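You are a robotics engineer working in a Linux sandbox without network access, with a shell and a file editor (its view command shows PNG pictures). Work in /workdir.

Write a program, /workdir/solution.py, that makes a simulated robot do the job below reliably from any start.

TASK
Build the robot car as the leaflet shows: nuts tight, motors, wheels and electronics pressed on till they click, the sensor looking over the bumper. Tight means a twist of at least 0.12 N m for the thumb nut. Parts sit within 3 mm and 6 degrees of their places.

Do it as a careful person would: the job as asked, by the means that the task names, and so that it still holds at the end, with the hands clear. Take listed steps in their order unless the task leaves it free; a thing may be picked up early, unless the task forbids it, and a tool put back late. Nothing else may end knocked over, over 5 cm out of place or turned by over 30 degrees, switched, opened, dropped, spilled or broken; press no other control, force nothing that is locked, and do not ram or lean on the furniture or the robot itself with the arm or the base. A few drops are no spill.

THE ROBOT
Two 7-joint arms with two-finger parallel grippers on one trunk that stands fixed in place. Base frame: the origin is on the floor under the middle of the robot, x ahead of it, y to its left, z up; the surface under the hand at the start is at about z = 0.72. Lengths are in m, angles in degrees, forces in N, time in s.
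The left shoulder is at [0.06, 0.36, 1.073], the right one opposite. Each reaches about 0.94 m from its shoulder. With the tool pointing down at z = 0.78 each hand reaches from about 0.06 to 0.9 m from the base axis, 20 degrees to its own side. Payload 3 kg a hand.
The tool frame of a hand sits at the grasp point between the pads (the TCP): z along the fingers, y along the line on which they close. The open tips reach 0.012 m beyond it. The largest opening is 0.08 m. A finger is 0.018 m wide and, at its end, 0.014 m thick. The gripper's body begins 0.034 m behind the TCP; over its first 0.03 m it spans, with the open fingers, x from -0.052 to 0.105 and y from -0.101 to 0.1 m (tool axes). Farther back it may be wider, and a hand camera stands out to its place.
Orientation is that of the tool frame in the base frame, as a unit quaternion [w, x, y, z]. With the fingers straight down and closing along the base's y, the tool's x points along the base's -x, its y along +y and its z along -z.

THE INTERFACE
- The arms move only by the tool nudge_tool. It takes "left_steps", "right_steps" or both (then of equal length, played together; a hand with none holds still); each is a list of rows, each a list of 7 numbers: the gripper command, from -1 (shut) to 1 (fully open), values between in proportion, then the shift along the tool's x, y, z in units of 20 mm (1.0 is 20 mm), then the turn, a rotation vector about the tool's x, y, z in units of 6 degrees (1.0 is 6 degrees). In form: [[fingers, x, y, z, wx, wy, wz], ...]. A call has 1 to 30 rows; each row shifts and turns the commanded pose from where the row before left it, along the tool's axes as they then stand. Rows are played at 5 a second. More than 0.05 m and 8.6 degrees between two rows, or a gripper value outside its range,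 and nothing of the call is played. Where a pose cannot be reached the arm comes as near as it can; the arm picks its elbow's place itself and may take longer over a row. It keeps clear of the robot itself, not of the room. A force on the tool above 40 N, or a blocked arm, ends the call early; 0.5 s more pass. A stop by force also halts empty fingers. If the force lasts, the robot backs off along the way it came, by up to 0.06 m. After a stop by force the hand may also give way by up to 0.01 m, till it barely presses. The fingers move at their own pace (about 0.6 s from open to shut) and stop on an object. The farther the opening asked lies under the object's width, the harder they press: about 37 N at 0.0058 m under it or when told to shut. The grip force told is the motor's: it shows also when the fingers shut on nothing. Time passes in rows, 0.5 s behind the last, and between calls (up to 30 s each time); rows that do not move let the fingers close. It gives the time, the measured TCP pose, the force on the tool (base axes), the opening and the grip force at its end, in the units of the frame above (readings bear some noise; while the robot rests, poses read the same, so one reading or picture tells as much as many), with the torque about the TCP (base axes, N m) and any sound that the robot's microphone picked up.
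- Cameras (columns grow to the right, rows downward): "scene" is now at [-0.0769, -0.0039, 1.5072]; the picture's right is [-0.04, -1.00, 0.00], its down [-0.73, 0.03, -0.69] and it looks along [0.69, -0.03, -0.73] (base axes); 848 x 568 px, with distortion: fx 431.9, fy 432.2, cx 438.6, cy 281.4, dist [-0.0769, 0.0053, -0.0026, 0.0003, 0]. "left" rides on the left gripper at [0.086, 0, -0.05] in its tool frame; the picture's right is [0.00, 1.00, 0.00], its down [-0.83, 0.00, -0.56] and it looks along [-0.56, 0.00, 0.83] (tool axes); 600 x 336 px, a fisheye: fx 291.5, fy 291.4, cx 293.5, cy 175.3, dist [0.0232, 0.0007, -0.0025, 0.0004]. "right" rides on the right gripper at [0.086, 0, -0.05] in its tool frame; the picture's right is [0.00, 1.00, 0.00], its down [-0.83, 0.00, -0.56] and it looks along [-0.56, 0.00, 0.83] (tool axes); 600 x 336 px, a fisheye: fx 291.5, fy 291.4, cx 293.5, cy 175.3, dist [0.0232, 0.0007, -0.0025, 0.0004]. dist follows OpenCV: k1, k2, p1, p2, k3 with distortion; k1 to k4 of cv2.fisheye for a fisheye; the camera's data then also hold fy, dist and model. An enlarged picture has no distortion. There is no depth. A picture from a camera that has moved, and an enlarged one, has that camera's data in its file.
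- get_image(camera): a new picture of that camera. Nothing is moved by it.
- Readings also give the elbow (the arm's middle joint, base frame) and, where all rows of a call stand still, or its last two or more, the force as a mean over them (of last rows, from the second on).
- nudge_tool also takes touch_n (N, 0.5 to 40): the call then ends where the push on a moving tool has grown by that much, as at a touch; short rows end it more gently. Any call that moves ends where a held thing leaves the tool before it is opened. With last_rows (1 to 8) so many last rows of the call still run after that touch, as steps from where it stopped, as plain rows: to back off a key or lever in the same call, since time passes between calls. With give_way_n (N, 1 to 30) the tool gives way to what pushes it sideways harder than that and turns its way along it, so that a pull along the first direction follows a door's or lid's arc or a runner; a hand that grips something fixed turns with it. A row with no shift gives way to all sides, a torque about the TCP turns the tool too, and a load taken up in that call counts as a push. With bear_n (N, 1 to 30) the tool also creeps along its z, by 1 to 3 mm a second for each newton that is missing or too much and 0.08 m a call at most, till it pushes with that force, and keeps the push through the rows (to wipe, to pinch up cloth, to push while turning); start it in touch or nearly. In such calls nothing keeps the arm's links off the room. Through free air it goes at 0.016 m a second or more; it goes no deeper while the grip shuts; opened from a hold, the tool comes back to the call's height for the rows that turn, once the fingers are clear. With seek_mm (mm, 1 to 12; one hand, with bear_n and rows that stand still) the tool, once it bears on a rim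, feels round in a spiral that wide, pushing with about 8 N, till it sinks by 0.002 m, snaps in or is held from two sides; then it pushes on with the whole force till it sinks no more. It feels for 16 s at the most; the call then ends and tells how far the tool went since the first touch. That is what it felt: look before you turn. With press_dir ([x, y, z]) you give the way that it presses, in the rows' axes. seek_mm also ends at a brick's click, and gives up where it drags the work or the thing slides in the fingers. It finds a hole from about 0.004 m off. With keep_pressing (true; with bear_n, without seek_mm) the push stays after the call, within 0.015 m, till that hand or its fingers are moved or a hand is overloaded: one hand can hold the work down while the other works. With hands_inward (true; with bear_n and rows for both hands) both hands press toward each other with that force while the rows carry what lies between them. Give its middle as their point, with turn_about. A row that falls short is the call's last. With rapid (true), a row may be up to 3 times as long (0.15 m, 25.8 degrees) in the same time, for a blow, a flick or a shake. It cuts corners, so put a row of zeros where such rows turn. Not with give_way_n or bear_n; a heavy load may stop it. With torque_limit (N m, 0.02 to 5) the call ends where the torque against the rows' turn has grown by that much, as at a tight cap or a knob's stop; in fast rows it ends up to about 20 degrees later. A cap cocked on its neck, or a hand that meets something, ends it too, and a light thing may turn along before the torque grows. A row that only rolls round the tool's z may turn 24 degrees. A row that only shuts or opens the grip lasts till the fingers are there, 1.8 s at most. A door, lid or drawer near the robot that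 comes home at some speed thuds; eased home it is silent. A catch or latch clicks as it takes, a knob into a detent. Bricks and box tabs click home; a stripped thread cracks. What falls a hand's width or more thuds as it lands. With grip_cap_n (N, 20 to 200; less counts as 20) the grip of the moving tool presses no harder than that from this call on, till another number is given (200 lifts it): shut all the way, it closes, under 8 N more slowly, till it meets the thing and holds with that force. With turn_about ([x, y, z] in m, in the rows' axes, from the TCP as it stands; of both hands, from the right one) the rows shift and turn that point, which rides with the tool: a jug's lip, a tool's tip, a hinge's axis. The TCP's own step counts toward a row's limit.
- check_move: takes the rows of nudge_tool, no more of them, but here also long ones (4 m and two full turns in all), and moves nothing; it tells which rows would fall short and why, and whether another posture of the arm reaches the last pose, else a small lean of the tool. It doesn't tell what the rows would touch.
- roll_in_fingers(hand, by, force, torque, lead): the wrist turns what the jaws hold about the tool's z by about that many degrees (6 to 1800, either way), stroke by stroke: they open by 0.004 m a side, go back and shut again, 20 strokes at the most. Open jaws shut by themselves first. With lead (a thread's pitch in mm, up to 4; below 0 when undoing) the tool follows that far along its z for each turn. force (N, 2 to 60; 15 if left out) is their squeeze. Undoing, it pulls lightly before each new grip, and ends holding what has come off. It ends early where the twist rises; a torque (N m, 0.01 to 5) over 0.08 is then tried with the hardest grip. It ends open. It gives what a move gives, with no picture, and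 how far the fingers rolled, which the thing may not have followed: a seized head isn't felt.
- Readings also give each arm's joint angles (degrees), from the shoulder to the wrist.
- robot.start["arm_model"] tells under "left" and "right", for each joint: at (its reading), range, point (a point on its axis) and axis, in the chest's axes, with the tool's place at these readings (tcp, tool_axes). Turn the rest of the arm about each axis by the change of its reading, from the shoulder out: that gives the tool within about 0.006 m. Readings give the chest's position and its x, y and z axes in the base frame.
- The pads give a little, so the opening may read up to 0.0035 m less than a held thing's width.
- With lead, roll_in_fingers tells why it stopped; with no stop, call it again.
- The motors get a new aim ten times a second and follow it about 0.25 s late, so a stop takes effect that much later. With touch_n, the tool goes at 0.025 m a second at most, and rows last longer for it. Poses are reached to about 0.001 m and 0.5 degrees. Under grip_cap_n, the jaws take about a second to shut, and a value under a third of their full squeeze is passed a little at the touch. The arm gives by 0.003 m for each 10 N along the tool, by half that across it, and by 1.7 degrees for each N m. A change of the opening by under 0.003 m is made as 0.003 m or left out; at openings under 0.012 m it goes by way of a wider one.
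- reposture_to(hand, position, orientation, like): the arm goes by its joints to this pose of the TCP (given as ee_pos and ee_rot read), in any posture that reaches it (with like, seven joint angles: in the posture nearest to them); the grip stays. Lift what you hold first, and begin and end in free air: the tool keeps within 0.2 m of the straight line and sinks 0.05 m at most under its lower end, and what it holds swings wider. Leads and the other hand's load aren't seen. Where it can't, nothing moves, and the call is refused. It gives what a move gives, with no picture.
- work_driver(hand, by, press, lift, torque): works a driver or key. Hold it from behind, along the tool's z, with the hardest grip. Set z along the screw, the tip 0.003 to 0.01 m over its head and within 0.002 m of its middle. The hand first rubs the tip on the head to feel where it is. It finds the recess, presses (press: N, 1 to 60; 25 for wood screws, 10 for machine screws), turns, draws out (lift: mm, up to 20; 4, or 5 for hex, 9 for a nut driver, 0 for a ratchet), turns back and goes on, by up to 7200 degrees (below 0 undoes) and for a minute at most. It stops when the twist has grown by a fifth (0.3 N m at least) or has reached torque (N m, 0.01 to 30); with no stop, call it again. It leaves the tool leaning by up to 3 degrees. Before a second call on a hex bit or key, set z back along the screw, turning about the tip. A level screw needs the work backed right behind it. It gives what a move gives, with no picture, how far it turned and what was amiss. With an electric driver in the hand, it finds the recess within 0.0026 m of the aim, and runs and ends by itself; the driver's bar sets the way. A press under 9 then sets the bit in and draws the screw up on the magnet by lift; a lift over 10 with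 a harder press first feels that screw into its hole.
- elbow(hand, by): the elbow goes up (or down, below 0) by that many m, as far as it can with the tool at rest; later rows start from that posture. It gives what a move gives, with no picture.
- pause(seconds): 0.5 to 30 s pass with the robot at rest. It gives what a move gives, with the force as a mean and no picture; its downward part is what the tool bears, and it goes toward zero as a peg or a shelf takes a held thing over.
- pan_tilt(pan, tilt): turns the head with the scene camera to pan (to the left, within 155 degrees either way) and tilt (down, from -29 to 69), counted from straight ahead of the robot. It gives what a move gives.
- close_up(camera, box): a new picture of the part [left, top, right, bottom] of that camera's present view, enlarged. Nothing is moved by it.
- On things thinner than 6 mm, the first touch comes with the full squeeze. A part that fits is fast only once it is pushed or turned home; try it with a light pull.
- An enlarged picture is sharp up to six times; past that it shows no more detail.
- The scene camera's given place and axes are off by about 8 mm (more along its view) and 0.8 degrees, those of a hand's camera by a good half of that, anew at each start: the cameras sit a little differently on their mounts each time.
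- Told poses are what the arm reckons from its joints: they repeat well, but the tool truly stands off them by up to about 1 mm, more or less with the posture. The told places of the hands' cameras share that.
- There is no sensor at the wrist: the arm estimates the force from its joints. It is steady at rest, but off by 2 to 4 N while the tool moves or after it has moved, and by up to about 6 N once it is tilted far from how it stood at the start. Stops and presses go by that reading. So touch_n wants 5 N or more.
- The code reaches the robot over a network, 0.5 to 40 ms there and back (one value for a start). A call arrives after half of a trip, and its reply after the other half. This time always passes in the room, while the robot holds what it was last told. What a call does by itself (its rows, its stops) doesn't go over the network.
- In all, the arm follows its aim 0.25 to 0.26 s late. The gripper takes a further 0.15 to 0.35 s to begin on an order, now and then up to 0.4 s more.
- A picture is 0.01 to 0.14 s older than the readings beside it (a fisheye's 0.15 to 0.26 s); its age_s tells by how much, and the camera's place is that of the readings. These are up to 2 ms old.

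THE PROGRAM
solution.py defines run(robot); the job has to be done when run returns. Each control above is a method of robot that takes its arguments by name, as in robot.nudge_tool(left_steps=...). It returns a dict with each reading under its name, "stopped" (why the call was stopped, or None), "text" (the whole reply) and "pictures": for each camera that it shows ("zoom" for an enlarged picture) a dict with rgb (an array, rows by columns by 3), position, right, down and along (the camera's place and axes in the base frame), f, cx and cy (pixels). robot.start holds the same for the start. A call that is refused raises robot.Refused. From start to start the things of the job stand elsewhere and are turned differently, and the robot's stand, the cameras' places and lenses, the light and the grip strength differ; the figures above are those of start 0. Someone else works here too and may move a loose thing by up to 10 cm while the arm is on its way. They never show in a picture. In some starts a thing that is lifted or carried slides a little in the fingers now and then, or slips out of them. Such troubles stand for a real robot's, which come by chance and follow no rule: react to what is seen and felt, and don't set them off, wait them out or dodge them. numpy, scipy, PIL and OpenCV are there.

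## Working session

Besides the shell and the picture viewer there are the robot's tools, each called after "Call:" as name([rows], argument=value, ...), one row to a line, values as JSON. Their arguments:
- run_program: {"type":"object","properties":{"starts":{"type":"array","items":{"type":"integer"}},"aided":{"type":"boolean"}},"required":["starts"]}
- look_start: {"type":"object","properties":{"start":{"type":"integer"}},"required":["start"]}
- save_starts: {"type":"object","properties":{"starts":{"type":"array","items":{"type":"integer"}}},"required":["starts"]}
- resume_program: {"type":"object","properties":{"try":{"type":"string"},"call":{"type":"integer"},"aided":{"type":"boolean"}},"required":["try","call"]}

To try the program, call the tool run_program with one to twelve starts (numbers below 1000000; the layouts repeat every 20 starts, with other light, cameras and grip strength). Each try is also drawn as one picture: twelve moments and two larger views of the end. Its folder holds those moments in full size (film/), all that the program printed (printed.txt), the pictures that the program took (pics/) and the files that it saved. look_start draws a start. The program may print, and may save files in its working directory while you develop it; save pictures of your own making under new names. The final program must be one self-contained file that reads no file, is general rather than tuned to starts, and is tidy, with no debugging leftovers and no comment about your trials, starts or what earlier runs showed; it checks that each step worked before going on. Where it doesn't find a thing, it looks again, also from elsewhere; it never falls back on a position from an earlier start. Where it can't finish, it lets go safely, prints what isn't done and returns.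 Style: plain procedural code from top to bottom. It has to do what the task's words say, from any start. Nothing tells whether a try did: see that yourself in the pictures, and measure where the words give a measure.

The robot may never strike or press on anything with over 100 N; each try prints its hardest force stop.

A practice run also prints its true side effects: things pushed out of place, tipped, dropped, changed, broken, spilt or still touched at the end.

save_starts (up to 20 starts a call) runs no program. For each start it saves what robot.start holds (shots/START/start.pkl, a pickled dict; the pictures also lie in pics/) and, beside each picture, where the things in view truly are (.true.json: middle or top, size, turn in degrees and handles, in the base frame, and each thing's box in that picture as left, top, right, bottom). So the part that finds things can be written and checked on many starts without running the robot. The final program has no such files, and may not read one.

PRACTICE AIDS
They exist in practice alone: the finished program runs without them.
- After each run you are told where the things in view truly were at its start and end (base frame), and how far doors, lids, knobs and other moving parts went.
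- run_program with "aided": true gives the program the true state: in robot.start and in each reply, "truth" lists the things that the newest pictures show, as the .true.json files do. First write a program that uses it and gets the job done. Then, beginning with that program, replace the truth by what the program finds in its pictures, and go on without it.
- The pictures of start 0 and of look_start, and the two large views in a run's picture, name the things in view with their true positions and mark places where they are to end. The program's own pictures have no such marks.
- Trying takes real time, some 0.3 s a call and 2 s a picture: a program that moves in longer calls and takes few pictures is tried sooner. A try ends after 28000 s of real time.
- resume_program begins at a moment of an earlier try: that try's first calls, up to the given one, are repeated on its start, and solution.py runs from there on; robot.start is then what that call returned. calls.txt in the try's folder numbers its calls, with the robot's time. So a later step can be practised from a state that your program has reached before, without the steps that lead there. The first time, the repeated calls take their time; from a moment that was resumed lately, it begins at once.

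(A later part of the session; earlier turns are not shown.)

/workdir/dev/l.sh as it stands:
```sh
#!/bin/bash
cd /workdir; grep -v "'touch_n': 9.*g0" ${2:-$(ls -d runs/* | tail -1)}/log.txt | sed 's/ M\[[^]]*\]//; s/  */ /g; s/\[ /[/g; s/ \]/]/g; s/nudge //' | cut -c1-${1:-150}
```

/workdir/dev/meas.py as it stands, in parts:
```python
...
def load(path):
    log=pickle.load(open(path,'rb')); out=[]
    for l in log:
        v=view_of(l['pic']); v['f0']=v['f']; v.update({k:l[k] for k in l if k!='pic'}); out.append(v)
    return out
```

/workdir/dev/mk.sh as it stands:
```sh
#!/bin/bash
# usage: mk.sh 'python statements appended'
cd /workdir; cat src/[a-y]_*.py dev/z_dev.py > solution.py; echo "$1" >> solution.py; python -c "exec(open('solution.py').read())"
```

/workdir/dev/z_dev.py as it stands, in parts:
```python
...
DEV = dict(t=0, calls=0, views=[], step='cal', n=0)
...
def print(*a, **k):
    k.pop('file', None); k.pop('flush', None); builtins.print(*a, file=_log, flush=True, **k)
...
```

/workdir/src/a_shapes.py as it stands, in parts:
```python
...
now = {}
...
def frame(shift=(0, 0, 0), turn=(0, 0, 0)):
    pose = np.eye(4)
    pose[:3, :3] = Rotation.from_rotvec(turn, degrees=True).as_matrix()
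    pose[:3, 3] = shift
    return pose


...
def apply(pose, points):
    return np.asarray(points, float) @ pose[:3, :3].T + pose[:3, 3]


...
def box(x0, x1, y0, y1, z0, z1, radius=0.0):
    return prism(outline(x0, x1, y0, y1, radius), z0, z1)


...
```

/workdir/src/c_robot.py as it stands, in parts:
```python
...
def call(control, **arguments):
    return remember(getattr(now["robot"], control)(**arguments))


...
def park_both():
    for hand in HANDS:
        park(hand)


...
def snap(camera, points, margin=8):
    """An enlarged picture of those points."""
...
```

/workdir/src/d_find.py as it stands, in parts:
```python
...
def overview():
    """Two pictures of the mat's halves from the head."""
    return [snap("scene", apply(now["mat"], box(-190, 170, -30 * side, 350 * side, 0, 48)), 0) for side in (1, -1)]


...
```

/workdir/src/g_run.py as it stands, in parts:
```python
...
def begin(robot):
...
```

```bash
cd /workdir; dev/l.sh 190 runs/030_start76 | grep -v "^ #.*bear_n" | head -120
```

```text
 #35 {'touch_n': 6} [649.6 -159.5 12.4] F[-0.5 0.6 0.1] w19.6 g0.1 stopped in row 17: touch
 feel right 768.30 seen 769.02
 car [681.15 -159.67 768.3 0. 0. 0.08] mat [-27.52 -1.35 -28. 0. 0. 0.13] [0.47] 
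 left mount [8.04 2.42 3.5 0.64 0.47 0.2] 
 right mount [1.67 0.15 -1.01 -0.1 -0. 0.04] 
 scene mount [4.46 -1.62 -1.31 -0.31 0.39 -0.39]
 parts wheel [67 -266 -179]; wheel [68 268 -1]; battery [-21 256 0]; board [-42 -168 0]; shield [-141 -168 1]; bumper [-165 226 0]; red motor [51 186 3]; blue motor [68 -184 -1]; servo [-93 
== state 0 at call 41 t=93.3
 measure chassis [-0.07 -0.27 0.41 -0.17 -0.01 -0.09] [0.78, 0.78]
 measure red motor [4.37 -0.13 0.66 0.21 -0.2 -3.1] [0.36, 0.33]
red motor: the fingers met something beside the red motor
 parts wheel [67 -266 -179]; wheel [69 268 -1]; battery [-21 256 0]; board [-42 -168 0]; shield [-141 -168 0]; bumper [-165 226 0]; red motor [63 186 1]; blue motor [68 -184 -1]; servo [-93 
 lying red motor at [67. 193. -17.] up [0. 0. 1.] lean 0 [0.73, 0.72, 0.73] [('red banded motor', [-0.0, -7.0, -0.0], 0)] 19s
 measure chassis [0.13 0.09 0.47 -0.19 -0.14 -0.06] [0.77, 0.75]
 measure red motor [-0.37 -0.24 0.7 0.13 0.04 -0.16] [0.8, 0.79]
 held red motor [0.06 0.49 -0.27 -0.75 0.73 0.36] [0.73] w60.7 
 took red motor right facing 90 tilt 5 at [0. 0. 20.] stretch 710
 FORCED SLIP
red motor: the red motor slipped out of the fingers
 parts wheel [67 -266 -179]; wheel [69 268 -1]; battery [-21 256 0]; board [-42 -168 0]; shield [-141 -168 0]; bumper [-165 226 0]; blue motor [68 -184 -1]; servo [-93 286 1]; sensor [-210 1
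 lying red motor at [47. 96. -17.] up [0. 0. 1.] lean 0 [0.76, 0.77, 0.76] [('red banded motor', [1.0, -6.0, -0.0], 0)] 26s
 measure chassis [0.18 0.2 0.33 -0.18 -0.04 0.1] [0.77, 0.75]
 measure red motor [0.32 0.38 -0.43 -0.19 -0.02 0.1] [0.75, 0.78]
 held red motor [-0.29 0.44 -0.7 0.03 0.58 -0.19] [0.48] w60.7 
 took red motor right facing 90 tilt 0 at [0. 0. 19.] stretch 660
 held red motor [0.3 0.09 -0.07 -0.12 -0.09 0.07] [0.71] w60.7 
 #105 {'touch_n': 8} [0.34 -0.35 1.09 -0.17 -0.2 -0.06] F[-3. -1.4 2.4] w60.7 g32.6 stopped in row 6: touch
 measure red motor [0.3 -0.24 0.84 -0.36 -0.03 0.29] [0.74, 0.76]
== state 1 at call 115 t=356.5
 measure chassis [-0.18 -0.33 0.47 0.03 -0.02 -0.32] [0.8, 0.71]
 measure blue motor [-0.66 0.02 -0.05 0.05 0.18 0.45] [0.76, 0.77]
 held blue motor [-0.98 0.42 -0.85 -0.5 0.31 0.27] [0.71] w60.7 
 took blue motor right facing 90 tilt 5 at [0. 0. 20.] stretch 623
 held blue motor [0.17 0.1 -0. -0.14 0.38 -0.03] [0.61] w60.7 
 #134 {'touch_n': 8} [-0.32 0.07 1.02 -0.37 0.15 0.02] F[-1.2 0.5 5.8] w60.7 g32.1 
 measure blue motor [-0.05 0.21 0.29 -0.34 0.07 0.34] [0.75, 0.71]
== state 2 at call 144 t=407.0
 measure red motor [0.5 0.65 -0.69 0.09 0.23 0.76] [0.67, 0.48]
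 measure wheel [0.07 0.66 -0.78 -0.18 -0.02 0.92] [0.83, 0.74]
 held wheel [0.42 -0.09 -0.29 -0.05 0.78 0.02] [0.67] w64.4 
 took wheel left facing -90 tilt 0 at [0. 0. 5.] stretch 662
 held wheel [-0.13 0.05 -0.16 -0.02 -0.18 -0.07] [0.71] w64.4 
 #163 {'touch_n': 8} [0.53 2.1 0.36 0.08 -0.14 -0.08] F[-1.8 0.6 1.2] w64.4 g32.1 stopped in row 9: touch
 measure wheel [0.46 0.98 -0.48 0.54 -0.01 0.67] [0.74, 0.73]
== state 3 at call 173 t=461.0
 measure blue motor [-0.17 -0.22 0.64 -0.27 0.19 0.27] [0.71, 0.69]
 measure wheel [-0.34 -0.56 -0.06 -0.16 0.01 -0.9] [0.85, 0.73]
 held wheel [0.06 0.06 -0.35 -0.01 0.36 0.03] [0.65] w64.4 
 took wheel right facing -90 tilt 0 at [0. 0. 5.] stretch 623
 FORCED SLIP
 #186 {} [4.27 -12.88 33.43 0.01 -0.83 -0.16] F[0.1 -0.3 6.1] w0.0 g0.2 stops so far: 1, the hardest at 40 N | stopped in row 26: the force on the tool passed its limit at 40 N (the readings
wheel: the wheel slipped out of the fingers
 #187 {} [18.48 -76.36 90.8] F[-0. -1.4 0.5] w0.0 g0.1 stops so far: 1, the hardest at 40 N
 #188 {} [-294.74 -327.51 265.6] F[-0.1 0.2 0.1] w0.0 g0.1 stops so far: 1, the hardest at 40 N
 parts wheel [14 -72 180]; battery [-21 256 0]; board [-42 -168 0]; shield [-141 -168 0]; bumper [-165 226 0]; servo [-93 286 1]; sensor [-132 -282 -91]; spacer [-110 131 0]; spacer [-80 176
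 #192 {} [7.43 -64.72 114.9] F[-0.5 -1.8 1.1] w80.1 g0.1 stops so far: 1, the hardest at 40 N
 #194 {} [9.37 -81.52 113.6] F[-0.6 -0.5 1.2] w80.1 g0.1 stops so far: 1, the hardest at 40 N
 #196 {} [22.49 -76.17 113.4] F[-1.6 -1.4 1.] w80.1 g0.1 stops so far: 1, the hardest at 40 N
 lying wheel at [14. -72. 5.] up [0. 0. 1.] lean 0 [0.73, 0.73, 0.76] [('car wheel', [0.0, 0.0, -0.0], 90)] 21s
 #198 {} [16.2 -17.55 116.] F[0.1 -1. 0.9] w80.1 g0.1 stops so far: 1, the hardest at 40 N
 #200 {} [14.83 -62.84 58.8] F[0.6 -0.4 0.3] w80.1 g0.1 stops so far: 1, the hardest at 40 N
 measure blue motor [-0.06 0.94 0.44 -0.46 0.08 0.56] [0.64, 0.66]
 #202 {} [13.47 -26.24 110.] F[-0.4 -0.8 -0.2] w76.0 g0.1 stops so far: 1, the hardest at 40 N
 #204 {} [14.4 -72.54 52.1] F[0.2 1.4 1.2] w76.0 g0.1 stops so far: 1, the hardest at 40 N
 measure wheel [-0.02 0.11 0.44 -0.03 0.02 -0.67] [0.77, 0.65]
 #207 {} [13.5 -72.24 10.9] F[-0.6 0.8 0.] w76.0 g0.1 stops so far: 1, the hardest at 40 N
 #208 {} [13.5 -72.34 10.7] F[-0.6 0.7 0.1] w64.4 g31.7 stops so far: 1, the hardest at 40 N
 held wheel [0.09 0.13 0.39 -0.01 0.47 0.09] [0.69] w64.4 
 took wheel right facing -90 tilt 0 at [0. 0. 5.] stretch 578
 #210 {} [-0.16 -12.87 11.28 -0.04 -0.15 -0.18] F[-1.6 -0.2 -1.4] w64.4 g31.9 stops so far: 1, the hardest at 40 N
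 held wheel [-0.04 0.03 0.01 -0. 0.05 0.02] [0.68] w64.4 
 #212 {} [0.07 -13.52 0.77 0.07 0.34 -0.19] F[-1.4 -0.2 -0.6] w64.4 g32.4 stops so far: 1, the hardest at 40 N
 #213 {} [0.22 -12.33 -0.43 -0.01 -0.23 0.29] F[-1.6 -0.6 -0.2] w64.4 g31.7 stops so far: 1, the hardest at 40 N
 #214 {} [0.07 -13.32 0.17 0.07 0.34 -0.19] F[-1.3 -1.1 0.] w64.4 g31.9 stops so far: 1, the hardest at 40 N
 #215 {'touch_n': 8} [0.37 -1.94 -0.23 -0.09 0.34 -0.27] F[-2.1 -8.1 0.5] w64.4 g31.4 stops so far: 1, the hardest at 40 N
 #221 {} [15.34 -61.54 17.5] F[-1.5 -2.1 -0.2] w70.4 g0.0 stops so far: 1, the hardest at 40 N
 #222 {} [15.84 -61.65 59.5] F[-0.4 0.3 0.4] w70.4 g0.0 stops so far: 1, the hardest at 40 N
 #223 {} [15.2 -17.54 115.9] F[-0.6 -0.4 2.] w70.4 g0.1 stops so far: 1, the hardest at 40 N
 #225 {} [15.93 -63.05 58.3] F[-1.2 0.7 -0.] w70.4 g0.1 stops so far: 1, the hardest at 40 N
 measure wheel [0.25 0.23 0.43 0.09 0.03 0.57] [0.81, 0.63]
== state 4 at call 226 t=590.0
 #227 {} [-100.87 46.48 114.6] F[-0.4 -0.2 1.4] w70.4 g0.0 stops so far: 1, the hardest at 40 N
 #229 {} [-100.23 2.88 56.1] F[0.2 -1.4 -0.2] w70.4 g0.1 stops so far: 1, the hardest at 40 N
 measure chassis [0.15 0.87 -0.18 0.29 -0.08 0.36] [0.79, 0.74]
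 #231 {} [-165.14 270.42 110.3] F[1.2 -2.4 1.3] w23.1 g0.1 stops so far: 1, the hardest at 40 N
 #233 {} [-165.91 226.22 28.2] F[0.8 -1.3 0.9] w23.1 g0.0 stops so far: 1, the hardest at 40 N
 measure bumper [-0.48 0.3 0.3 -0.17 -0.08 0.02] [0.87, 0.76]
 #236 {} [-165.31 226.12 -13.2] F[-0.6 -1.5 1.4] w23.1 g0.0 stops so far: 1, the hardest at 40 N
 #237 {} [-166.31 226.32 -13.3] F[-0.6 -1.1 1.4] w12.1 g31.5 stops so far: 1, the hardest at 40 N
 held bumper [-0.52 0.16 0.09 0.07 -0.55 -0.01] [0.62] w12.1 
 took bumper right facing 90 tilt 0 at [0. 0. 14.] stretch 554
 FORCED SLIP
 #239 {} [-38.67 80.62 9.65 -0.15 0.18 0.03] F[-0.6 -1.4 3.3] w0.0 g24.0 stops so far: 1, the hardest at 40 N
bumper: the bumper slipped out of the fingers
 #240 {} [-138.83 82.32 65.8] F[-0.3 -0.3 1.2] w0.0 g24.1 stops so far: 1, the hardest at 40 N
 #241 {} [-294.04 -327.11 265.8] F[-0.9 -2.1 0.9] w0.0 g23.4 stops so far: 1, the hardest at 40 N
 parts battery [-21 256 0]; board [-42 -168 0]; shield [-141 -168 0]; bumper [-128 104 9]; servo [-93 286 0]; sensor [-119 -258 -109]; spacer [-111 131 0]; spacer [-20 176 0]; spacer [-51 13
 #245 {} [-138.34 108.62 117.5] F[0. 0.2 1.5] w79.6 g0.1 stops so far: 1, the hardest at 40 N
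 #247 {} [-130.09 93.89 117.2] F[-1.6 -1.8 2.1] w79.6 g0.2 stops so far: 1, the hardest at 40 N
 #249 {} [-117.86 103.65 117.1] F[-0.5 -1.1 -0.5] w79.6 g0.1 stops so far: 1, the hardest at 40 N
 lying bumper at [-128. 104. -21.] up [-1. -0. 0.01] lean 90 [0.86, 0.85, 0.76] [('bumper bar', [-0.0, -0.0, -1.0], 90)] 10s
bumper: no hand can bring the bumper to its place
 #251 {} [-295.14 -328.31 264.4] F[-0.2 -0.8 0.6] w79.6 g0.1 stops so far: 1, the hardest at 40 N
 parts battery [-21 256 0]; board [-42 -168 0]; shield [-141 -168 0]; bumper [-128 104 9]; servo [-93 286 0]; sensor [92 -81 -173]; spacer [-20 176 0]; spacer [-111 131 0]; spacer [-80 176 0
 #255 {} [-137.84 108.32 115.6] F[-0.6 -1.6 1.4] w79.6 g0.0 stops so far: 1, the hardest at 40 N
 #257 {} [-129.99 94.19 116.7] F[0.2 -0.2 0.8] w79.6 g0.1 stops so far: 1, the hardest at 40 N
 #259 {} [-117.66 103.14 116.7] F[-0.4 -1.1 1.6] w79.6 g0.1 stops so far: 1, the hardest at 40 N
 lying bumper at [-128. 104. -21.] up [-1. -0. 0.02] lean 89 [0.88, 0.82, 0.73] [('bumper bar', [-0.0, -0.0, -1.0], 90)] 9s
bumper: no hand can bring the bumper to its place
 #261 {} [-293.74 -329.01 263.3] F[-0.5 -1.1 0.2] w79.6 g0.1 stops so far: 1, the hardest at 40 N
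 parts battery [-21 256 0]; board [-42 -168 0]; shield [-141 -168 0]; bumper [-128 104 9]; servo [-93 286 1]; sensor [92 -81 -173]; spacer [-20 176 0]; spacer [-80 176 0]; spacer [-111 131 0
 #265 {} [-136.84 107.81 114.] F[0. -1. 1.2] w79.6 g0.1 stops so far: 1, the hardest at 40 N
 #267 {} [-130.49 93.99 117.1] F[-0.9 -2. 1.1] w79.6 g0.0 stops so far: 1, the hardest at 40 N
 #269 {} [-117.46 102.74 117.2] F[-1. -1.6 1.3] w79.6 g0.0 stops so far: 1, the hardest at 40 N
 lying bumper at [-128. 104. -21.] up [-1. 0. 0.] lean 90 [0.84, 0.84, 0.74] [('bumper bar', [-0.0, -0.0, -1.0], 90)] 12s
bumper: no hand can bring the bumper to its place
 #271 {} [-295.54 -327.11 265.4] F[-0.7 -1.2 0.4] w79.6 g0.0 stops so far: 1, the hardest at 40 N
 parts battery [-21 256 0]; board [-42 -168 0]; shield [-141 -168 0]; bumper [-128 104 9]; servo [-93 286 1]; sensor [-132 -282 -90]; spacer [-111 131 0]; spacer [-20 176 0]; spacer [-51 131
 #275 {} [-138.34 108.82 116.5] F[-1.6 -1.1 -0.8] w79.6 g0.1 stops so far: 1, the hardest at 40 N
 #277 {} [-129.49 93.69 116.8] F[-0.6 -0.8 0.6] w79.6 g0.0 stops so far: 1, the hardest at 40 N
```

```bash
cd /workdir; ls runs/030_start76/ov | head -24 | tr '\n' ' '; echo; ls runs/030_start72/ov | tr '\n' ' '; cat dev/sheet.py; python dev/sheet.py /tmp/a.png 2 800 runs/030_start76/ov/00{39,40,41}_s_cal.jpg runs/030_start72/ov/0039_s_cal.jpg
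```

```text
0004_s_cal.jpg 0006_l_cal.jpg 0008_l_cal.jpg 0010_l_cal.jpg 0012_l_cal.jpg 0014_l_cal.jpg 0016_l_cal.jpg 0018_l_cal.jpg 0021_r_cal.jpg 0023_r_cal.jpg 0025_r_cal.jpg 0027_r_cal.jpg 0029_r_cal.jpg 0031_r_cal.jpg 0033_r_cal.jpg 0039_s_cal.jpg 0040_s_cal.jpg 0041_s_cal.jpg 0043_r_0.jpg 0045_r_0.jpg 0047_r_0.jpg 0049_r_0.jpg 0053_s_0.jpg 0054_s_0.jpg 
0004_s_cal.jpg 0006_l_cal.jpg 0008_l_cal.jpg 0010_l_cal.jpg 0012_l_cal.jpg 0014_l_cal.jpg 0016_l_cal.jpg 0018_l_cal.jpg 0021_r_cal.jpg 0023_r_cal.jpg 0025_r_cal.jpg 0027_r_cal.jpg 0029_r_cal.jpg 0031_r_cal.jpg 0033_r_cal.jpg 0039_s_cal.jpg 0040_s_cal.jpg 0041_s_cal.jpg 0043_l_0.jpg 0045_l_0.jpg 0051_l_0.jpg 0054_l_0.jpg 0060_r_0.jpg 0062_r_0.jpg 0064_r_0.jpg 0066_r_0.jpg 0070_r_0.jpg 0072_r_0.jpg 0081_r_0.jpg 0083_r_0.jpg 0085_r_1.jpg 0087_r_1.jpg 0089_r_1.jpg 0091_r_1.jpg 0094_r_1.jpg 0098_s_1.jpg 0099_s_1.jpg 0100_s_1.jpg 0102_r_1.jpg 0104_r_1.jpg 0106_r_1.jpg 0108_r_1.jpg 0110_r_1.jpg 0113_r_1.jpg 0115_r_1.jpg 0120_r_1.jpg 0122_r_1.jpg 0124_r_1.jpg 0127_r_1.jpg 0129_r_1.jpg 0132_r_1.jpg 0135_r_1.jpg 0141_r_1.jpg 0143_r_1.jpg 0145_r_1.jpg 0147_r_1.jpg 0149_r_1.jpg 0151_r_1.jpg 0153_r_1.jpg 0156_r_1.jpg 0159_r_1.jpg 0169_r_1.jpg 0171_r_1.jpg 0174_l_2.jpg 0176_l_2.jpg 0178_l_2.jpg 0180_l_2.jpg 0185_l_2.jpg 0189_s_2.jpg 0190_s_2.jpg 0191_s_2.jpg 0193_r_2.jpg 0195_r_2.jpg 0197_r_2.jpg 0199_r_2.jpg 0201_r_2.jpg 0205_r_2.jpg 0209_s_2.jpg 0210_s_2.jpg 0211_s_2.jpg 0213_r_2.jpg 0215_r_2.jpg 0217_r_2.jpg 0219_r_2.jpg 0221_r_2.jpg 0224_r_2.jpg 0228_s_2.jpg 0229_s_2.jpg 0230_s_2.jpg 0232_r_2.jpg 0234_r_2.jpg 0236_r_2.jpg 0238_r_2.jpg 0240_s_2.jpg 0241_s_2.jpg 0242_s_2.jpg 0244_r_2.jpg 0246_r_2.jpg 0248_r_2.jpg 0250_r_2.jpg 0252_r_2.jpg 0254_r_2.jpg 0257_r_2.jpg 0259_r_2.jpg 0261_r_2.jpg 0263_r_2.jpg 0265_r_2.jpg 0267_r_2.jpg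 0269_r_2.jpg 0271_r_2.jpg 0274_r_2.jpg 0278_s_2.jpg 0279_s_2.jpg 0280_s_2.jpg 0282_r_2.jpg 0284_r_2.jpg 0286_r_2.jpg 0288_r_2.jpg 0290_r_2.jpg 0292_r_2.jpg 0295_r_2.jpg 0297_r_2.jpg 0299_r_2.jpg 0301_r_2.jpg 0303_r_2.jpg 0305_r_2.jpg 0308_l_2.jpg 0310_l_2.jpg 0312_l_2.jpg 0314_l_2.jpg 0316_l_2.jpg 0318_l_2.jpg 0321_r_2.jpg 0323_r_2.jpg 0330_r_2.jpg import sys
from PIL import Image, ImageDraw
def sheet(files,out,cols=3,size=None):
    ims=[Image.open(f).convert('RGB') for f in files]
    if size: ims=[im.resize((size,int(im.height*size/im.width)),Image.LANCZOS) for im in ims]
    W=max(i.width for i in ims);H=max(i.height for i in ims)
    o=Image.new('RGB',(W*cols,H*((len(ims)+cols-1)//cols)))
    for i,im in enumerate(ims):
        o.paste(im,((i%cols)*W,(i//cols)*H))
        ImageDraw.Draw(o).text(((i%cols)*W+3,(i//cols)*H+3),'/'.join(files[i].split('/')[-3::2]) if files[i].count('/')>1 else files[i],fill=(255,255,0))
    o.save(out)
if __name__=='__main__':
    sheet(sys.argv[4:],sys.argv[1],int(sys.argv[2]),int(sys.argv[3]) or None)
```

View /tmp/a.png

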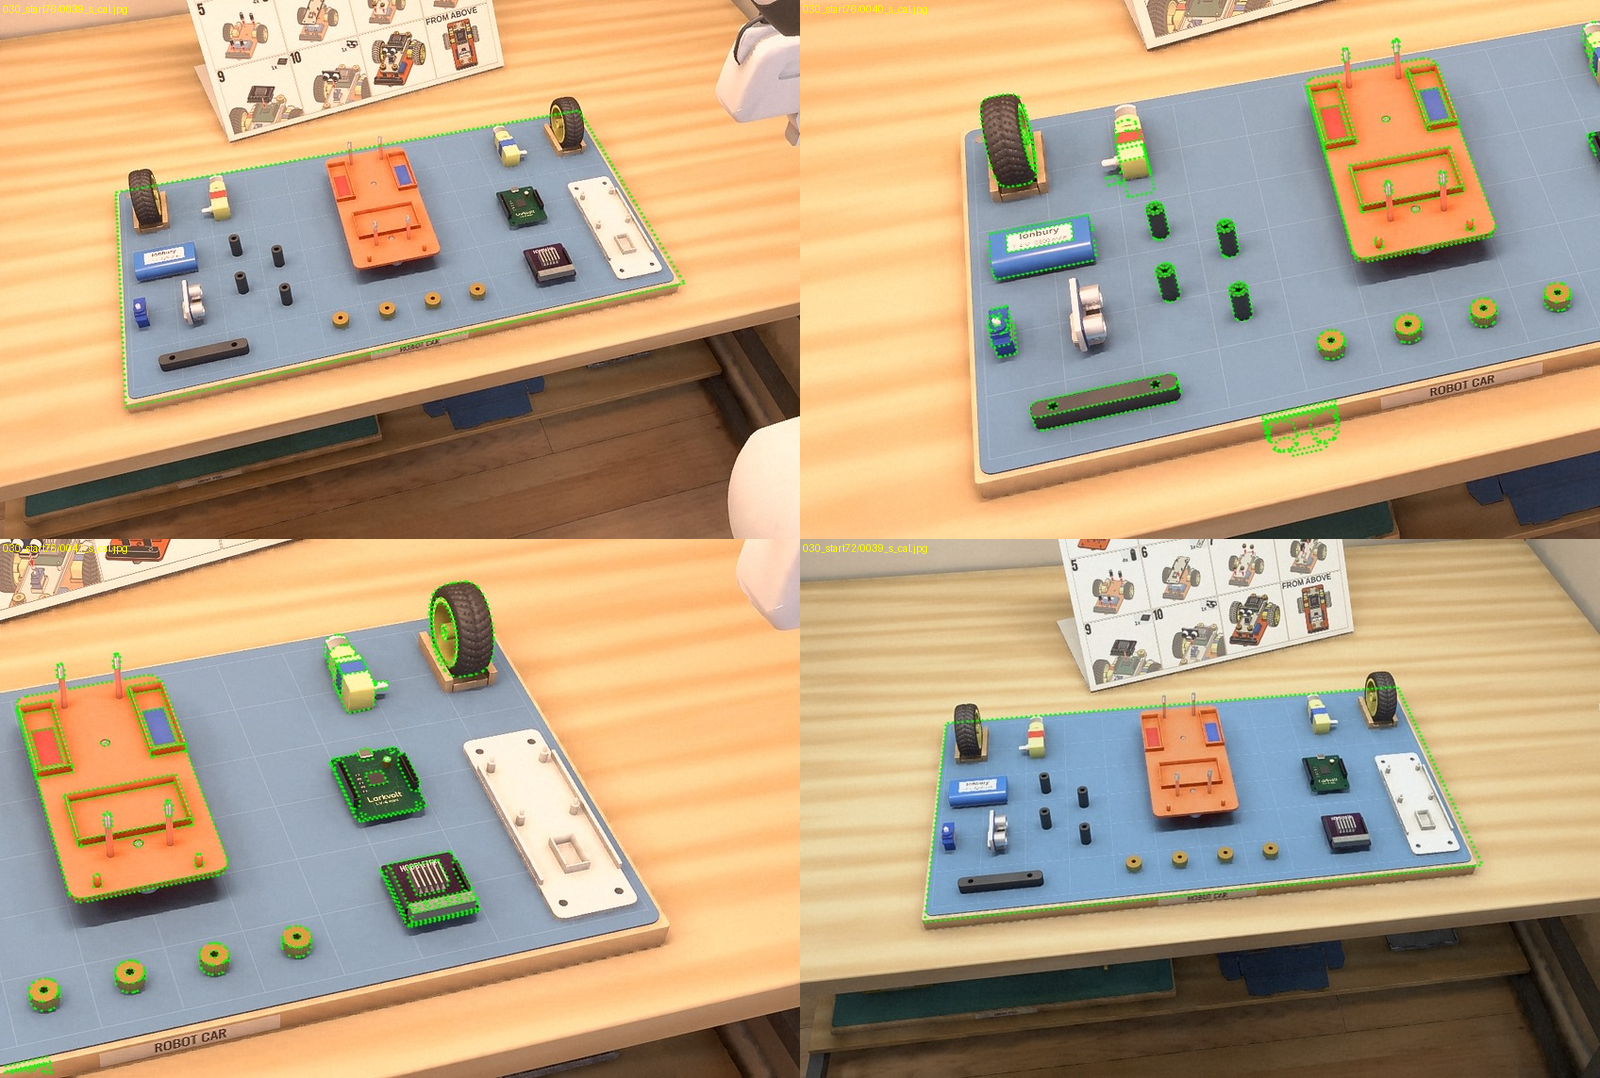

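```bash
cd /workdir; python - <<'E'
import pickle
S=pickle.load(open('shots/0/start.pkl','rb')); print(S.keys())
import json
d=json.load(open('shots/0/pics/000_scene.true.json'))
for t in d['things']: print(json.dumps(t)[:250])
E
cat > dev/x_light.py <<'E'
def run(robot):
    begin(robot); park_both()
    r = call('get_image', camera='scene'); now['wide']['scene'] = wide = r['pictures']['scene']
    T = DEV['truth']; b = next(t for t in T if t['name'] == 'battery pack')
    c = np.array(b.get('centre', b.get('middle'))) * 1000
    car = frame((c[0] + 9, c[1] - 255, 768)); now['mat'] = car @ frame((-30, 0, -28))
    views = [snap('scene', apply(car, box(-110, 110, -110, 110, 0, 1)), 25), snap('scene', apply(car, box(-260, 260, -420, 420, -28, -27)), 0)] + overview()
    pickle.dump(dict(car=car, wide=wide, views=[{k: v[k] for k in ('told', 'f', 'centre', 'rgb')} for v in views]), open('light.pkl', 'wb'))
E
dev/mk.sh "$(cat dev/x_light.py)"
```

```text
dict_keys(['stopped', 'text', 't', 'left_ee_pos', 'left_ee_rot', 'left_ft_force', 'left_moment', 'left_width', 'left_grasp_force', 'left_joint angles', 'left_elbow', 'right_ee_pos', 'right_ee_rot', 'right_ft_force', 'right_moment', 'right_width', 'right_grasp_force', 'right_joint angles', 'right_elbow', 'chest position', 'chest axes', 'head pan, tilt', 'pictures', 'arm_model'])
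{"name": "battery pack", "centre": [0.672, 0.195, 0.749], "size": [0.068, 0.037, 0.019], "yaw": -90.0, "tilt": 0, "foot_top_z": [0.74, 0.759], "box": [334, 266, 363, 279]}
{"name": "bumper bar", "centre": [0.527, 0.165, 0.747], "size": [0.092, 0.013, 0.014], "yaw": -90.0, "tilt": 0, "foot_top_z": [0.74, 0.754], "box": [334, 315, 376, 324]}
{"name": "upper deck", "centre": [0.595, -0.328, 0.749], "size": [0.056, 0.168, 0.018], "yaw": -90.0, "tilt": 0, "foot_top_z": [0.74, 0.757], "box": [545, 267, 583, 321]}
{"name": "deck spacer", "centre": [0.672, 0.115, 0.753], "size": [0.012, 0.012, 0.026], "yaw": -90.0, "tilt": 0, "foot_top_z": [0.74, 0.766], "box": [377, 266, 384, 277]}
{"name": "deck spacer", "centre": [0.642, 0.07, 0.753], "size": [0.012, 0.012, 0.026], "yaw": -90.0, "tilt": 0, "foot_top_z": [0.74, 0.766], "box": [395, 274, 401, 284]}
{"name": "deck spacer", "centre": [0.612, 0.115, 0.753], "size": [0.012, 0.012, 0.026], "yaw": -90.0, "tilt": 0, "foot_top_z": [0.74, 0.766], "box": [376, 283, 382, 295]}
{"name": "deck spacer", "centre": [0.582, 0.07, 0.753], "size": [0.012, 0.012, 0.026], "yaw": -90.0, "tilt": 0, "foot_top_z": [0.74, 0.766], "box": [394, 293, 400, 304]}
{"name": "red banded motor", "centre": [0.762, 0.125, 0.751], "size": [0.019, 0.061, 0.022], "yaw": -90.0, "tilt": 0, "foot_top_z": [0.74, 0.762], "box": [374, 236, 383, 258]}
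{"name": "car wheel", "centre": [0.761, 0.208, 0.773], "size": [0.066, 0.066, 0.026], "yaw": -180.0, "tilt": 90, "foot_top_z": [0.739, 0.806], "box": [339, 229, 352, 254]}
{"name": "blue banded motor", "centre": [0.762, -0.245, 0.751], "size": [0.019, 0.061, 0.022], "yaw": -90.0, "tilt": 0, "foot_top_z": [0.74, 0.762], "box": [513, 233, 524, 254]}
{"name": "car wheel", "centre": [0.761, -0.328, 0.773], "size": [0.066, 0.066, 0.026], "yaw": 0.0, "tilt": 90, "foot_top_z": [0.739, 0.806], "box": [543, 225, 559, 250]}
{"name": "thumb nut", "centre": [0.535, 0.018, 0.745], "size": [0.018, 0.018, 0.011], "yaw": -90.0, "tilt": 0, "foot_top_z": [0.74, 0.751], "box": [416, 311, 424, 319]}
{"name": "thumb nut", "centre": [0.535, -0.034, 0.745], "size": [0.018, 0.018, 0.011], "yaw": -90.0, "tilt": 0, "foot_top_z": [0.74, 0.751], "box": [439, 310, 446, 319]}
{"name": "thumb nut", "centre": [0.535, -0.086, 0.745], "size": [0.018, 0.018, 0.011], "yaw": -90.0, "tilt": 0, "foot_top_z": [0.74, 0.751], "box": [462, 309, 469, 318]}
{"name": "thumb nut", "centre": [0.535, -0.138, 0.745], "size": [0.018, 0.018, 0.011], "yaw": -90.0, "tilt": 0, "foot_top_z": [0.74, 0.751], "box": [484, 309, 492, 317]}
{"name": "control board", "centre": [0.652, -0.23, 0.752], "size": [0.048, 0.06, 0.01], "yaw": -90.0, "tilt": 0, "foot_top_z": [0.747, 0.757], "box": [508, 265, 531, 284]}
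```

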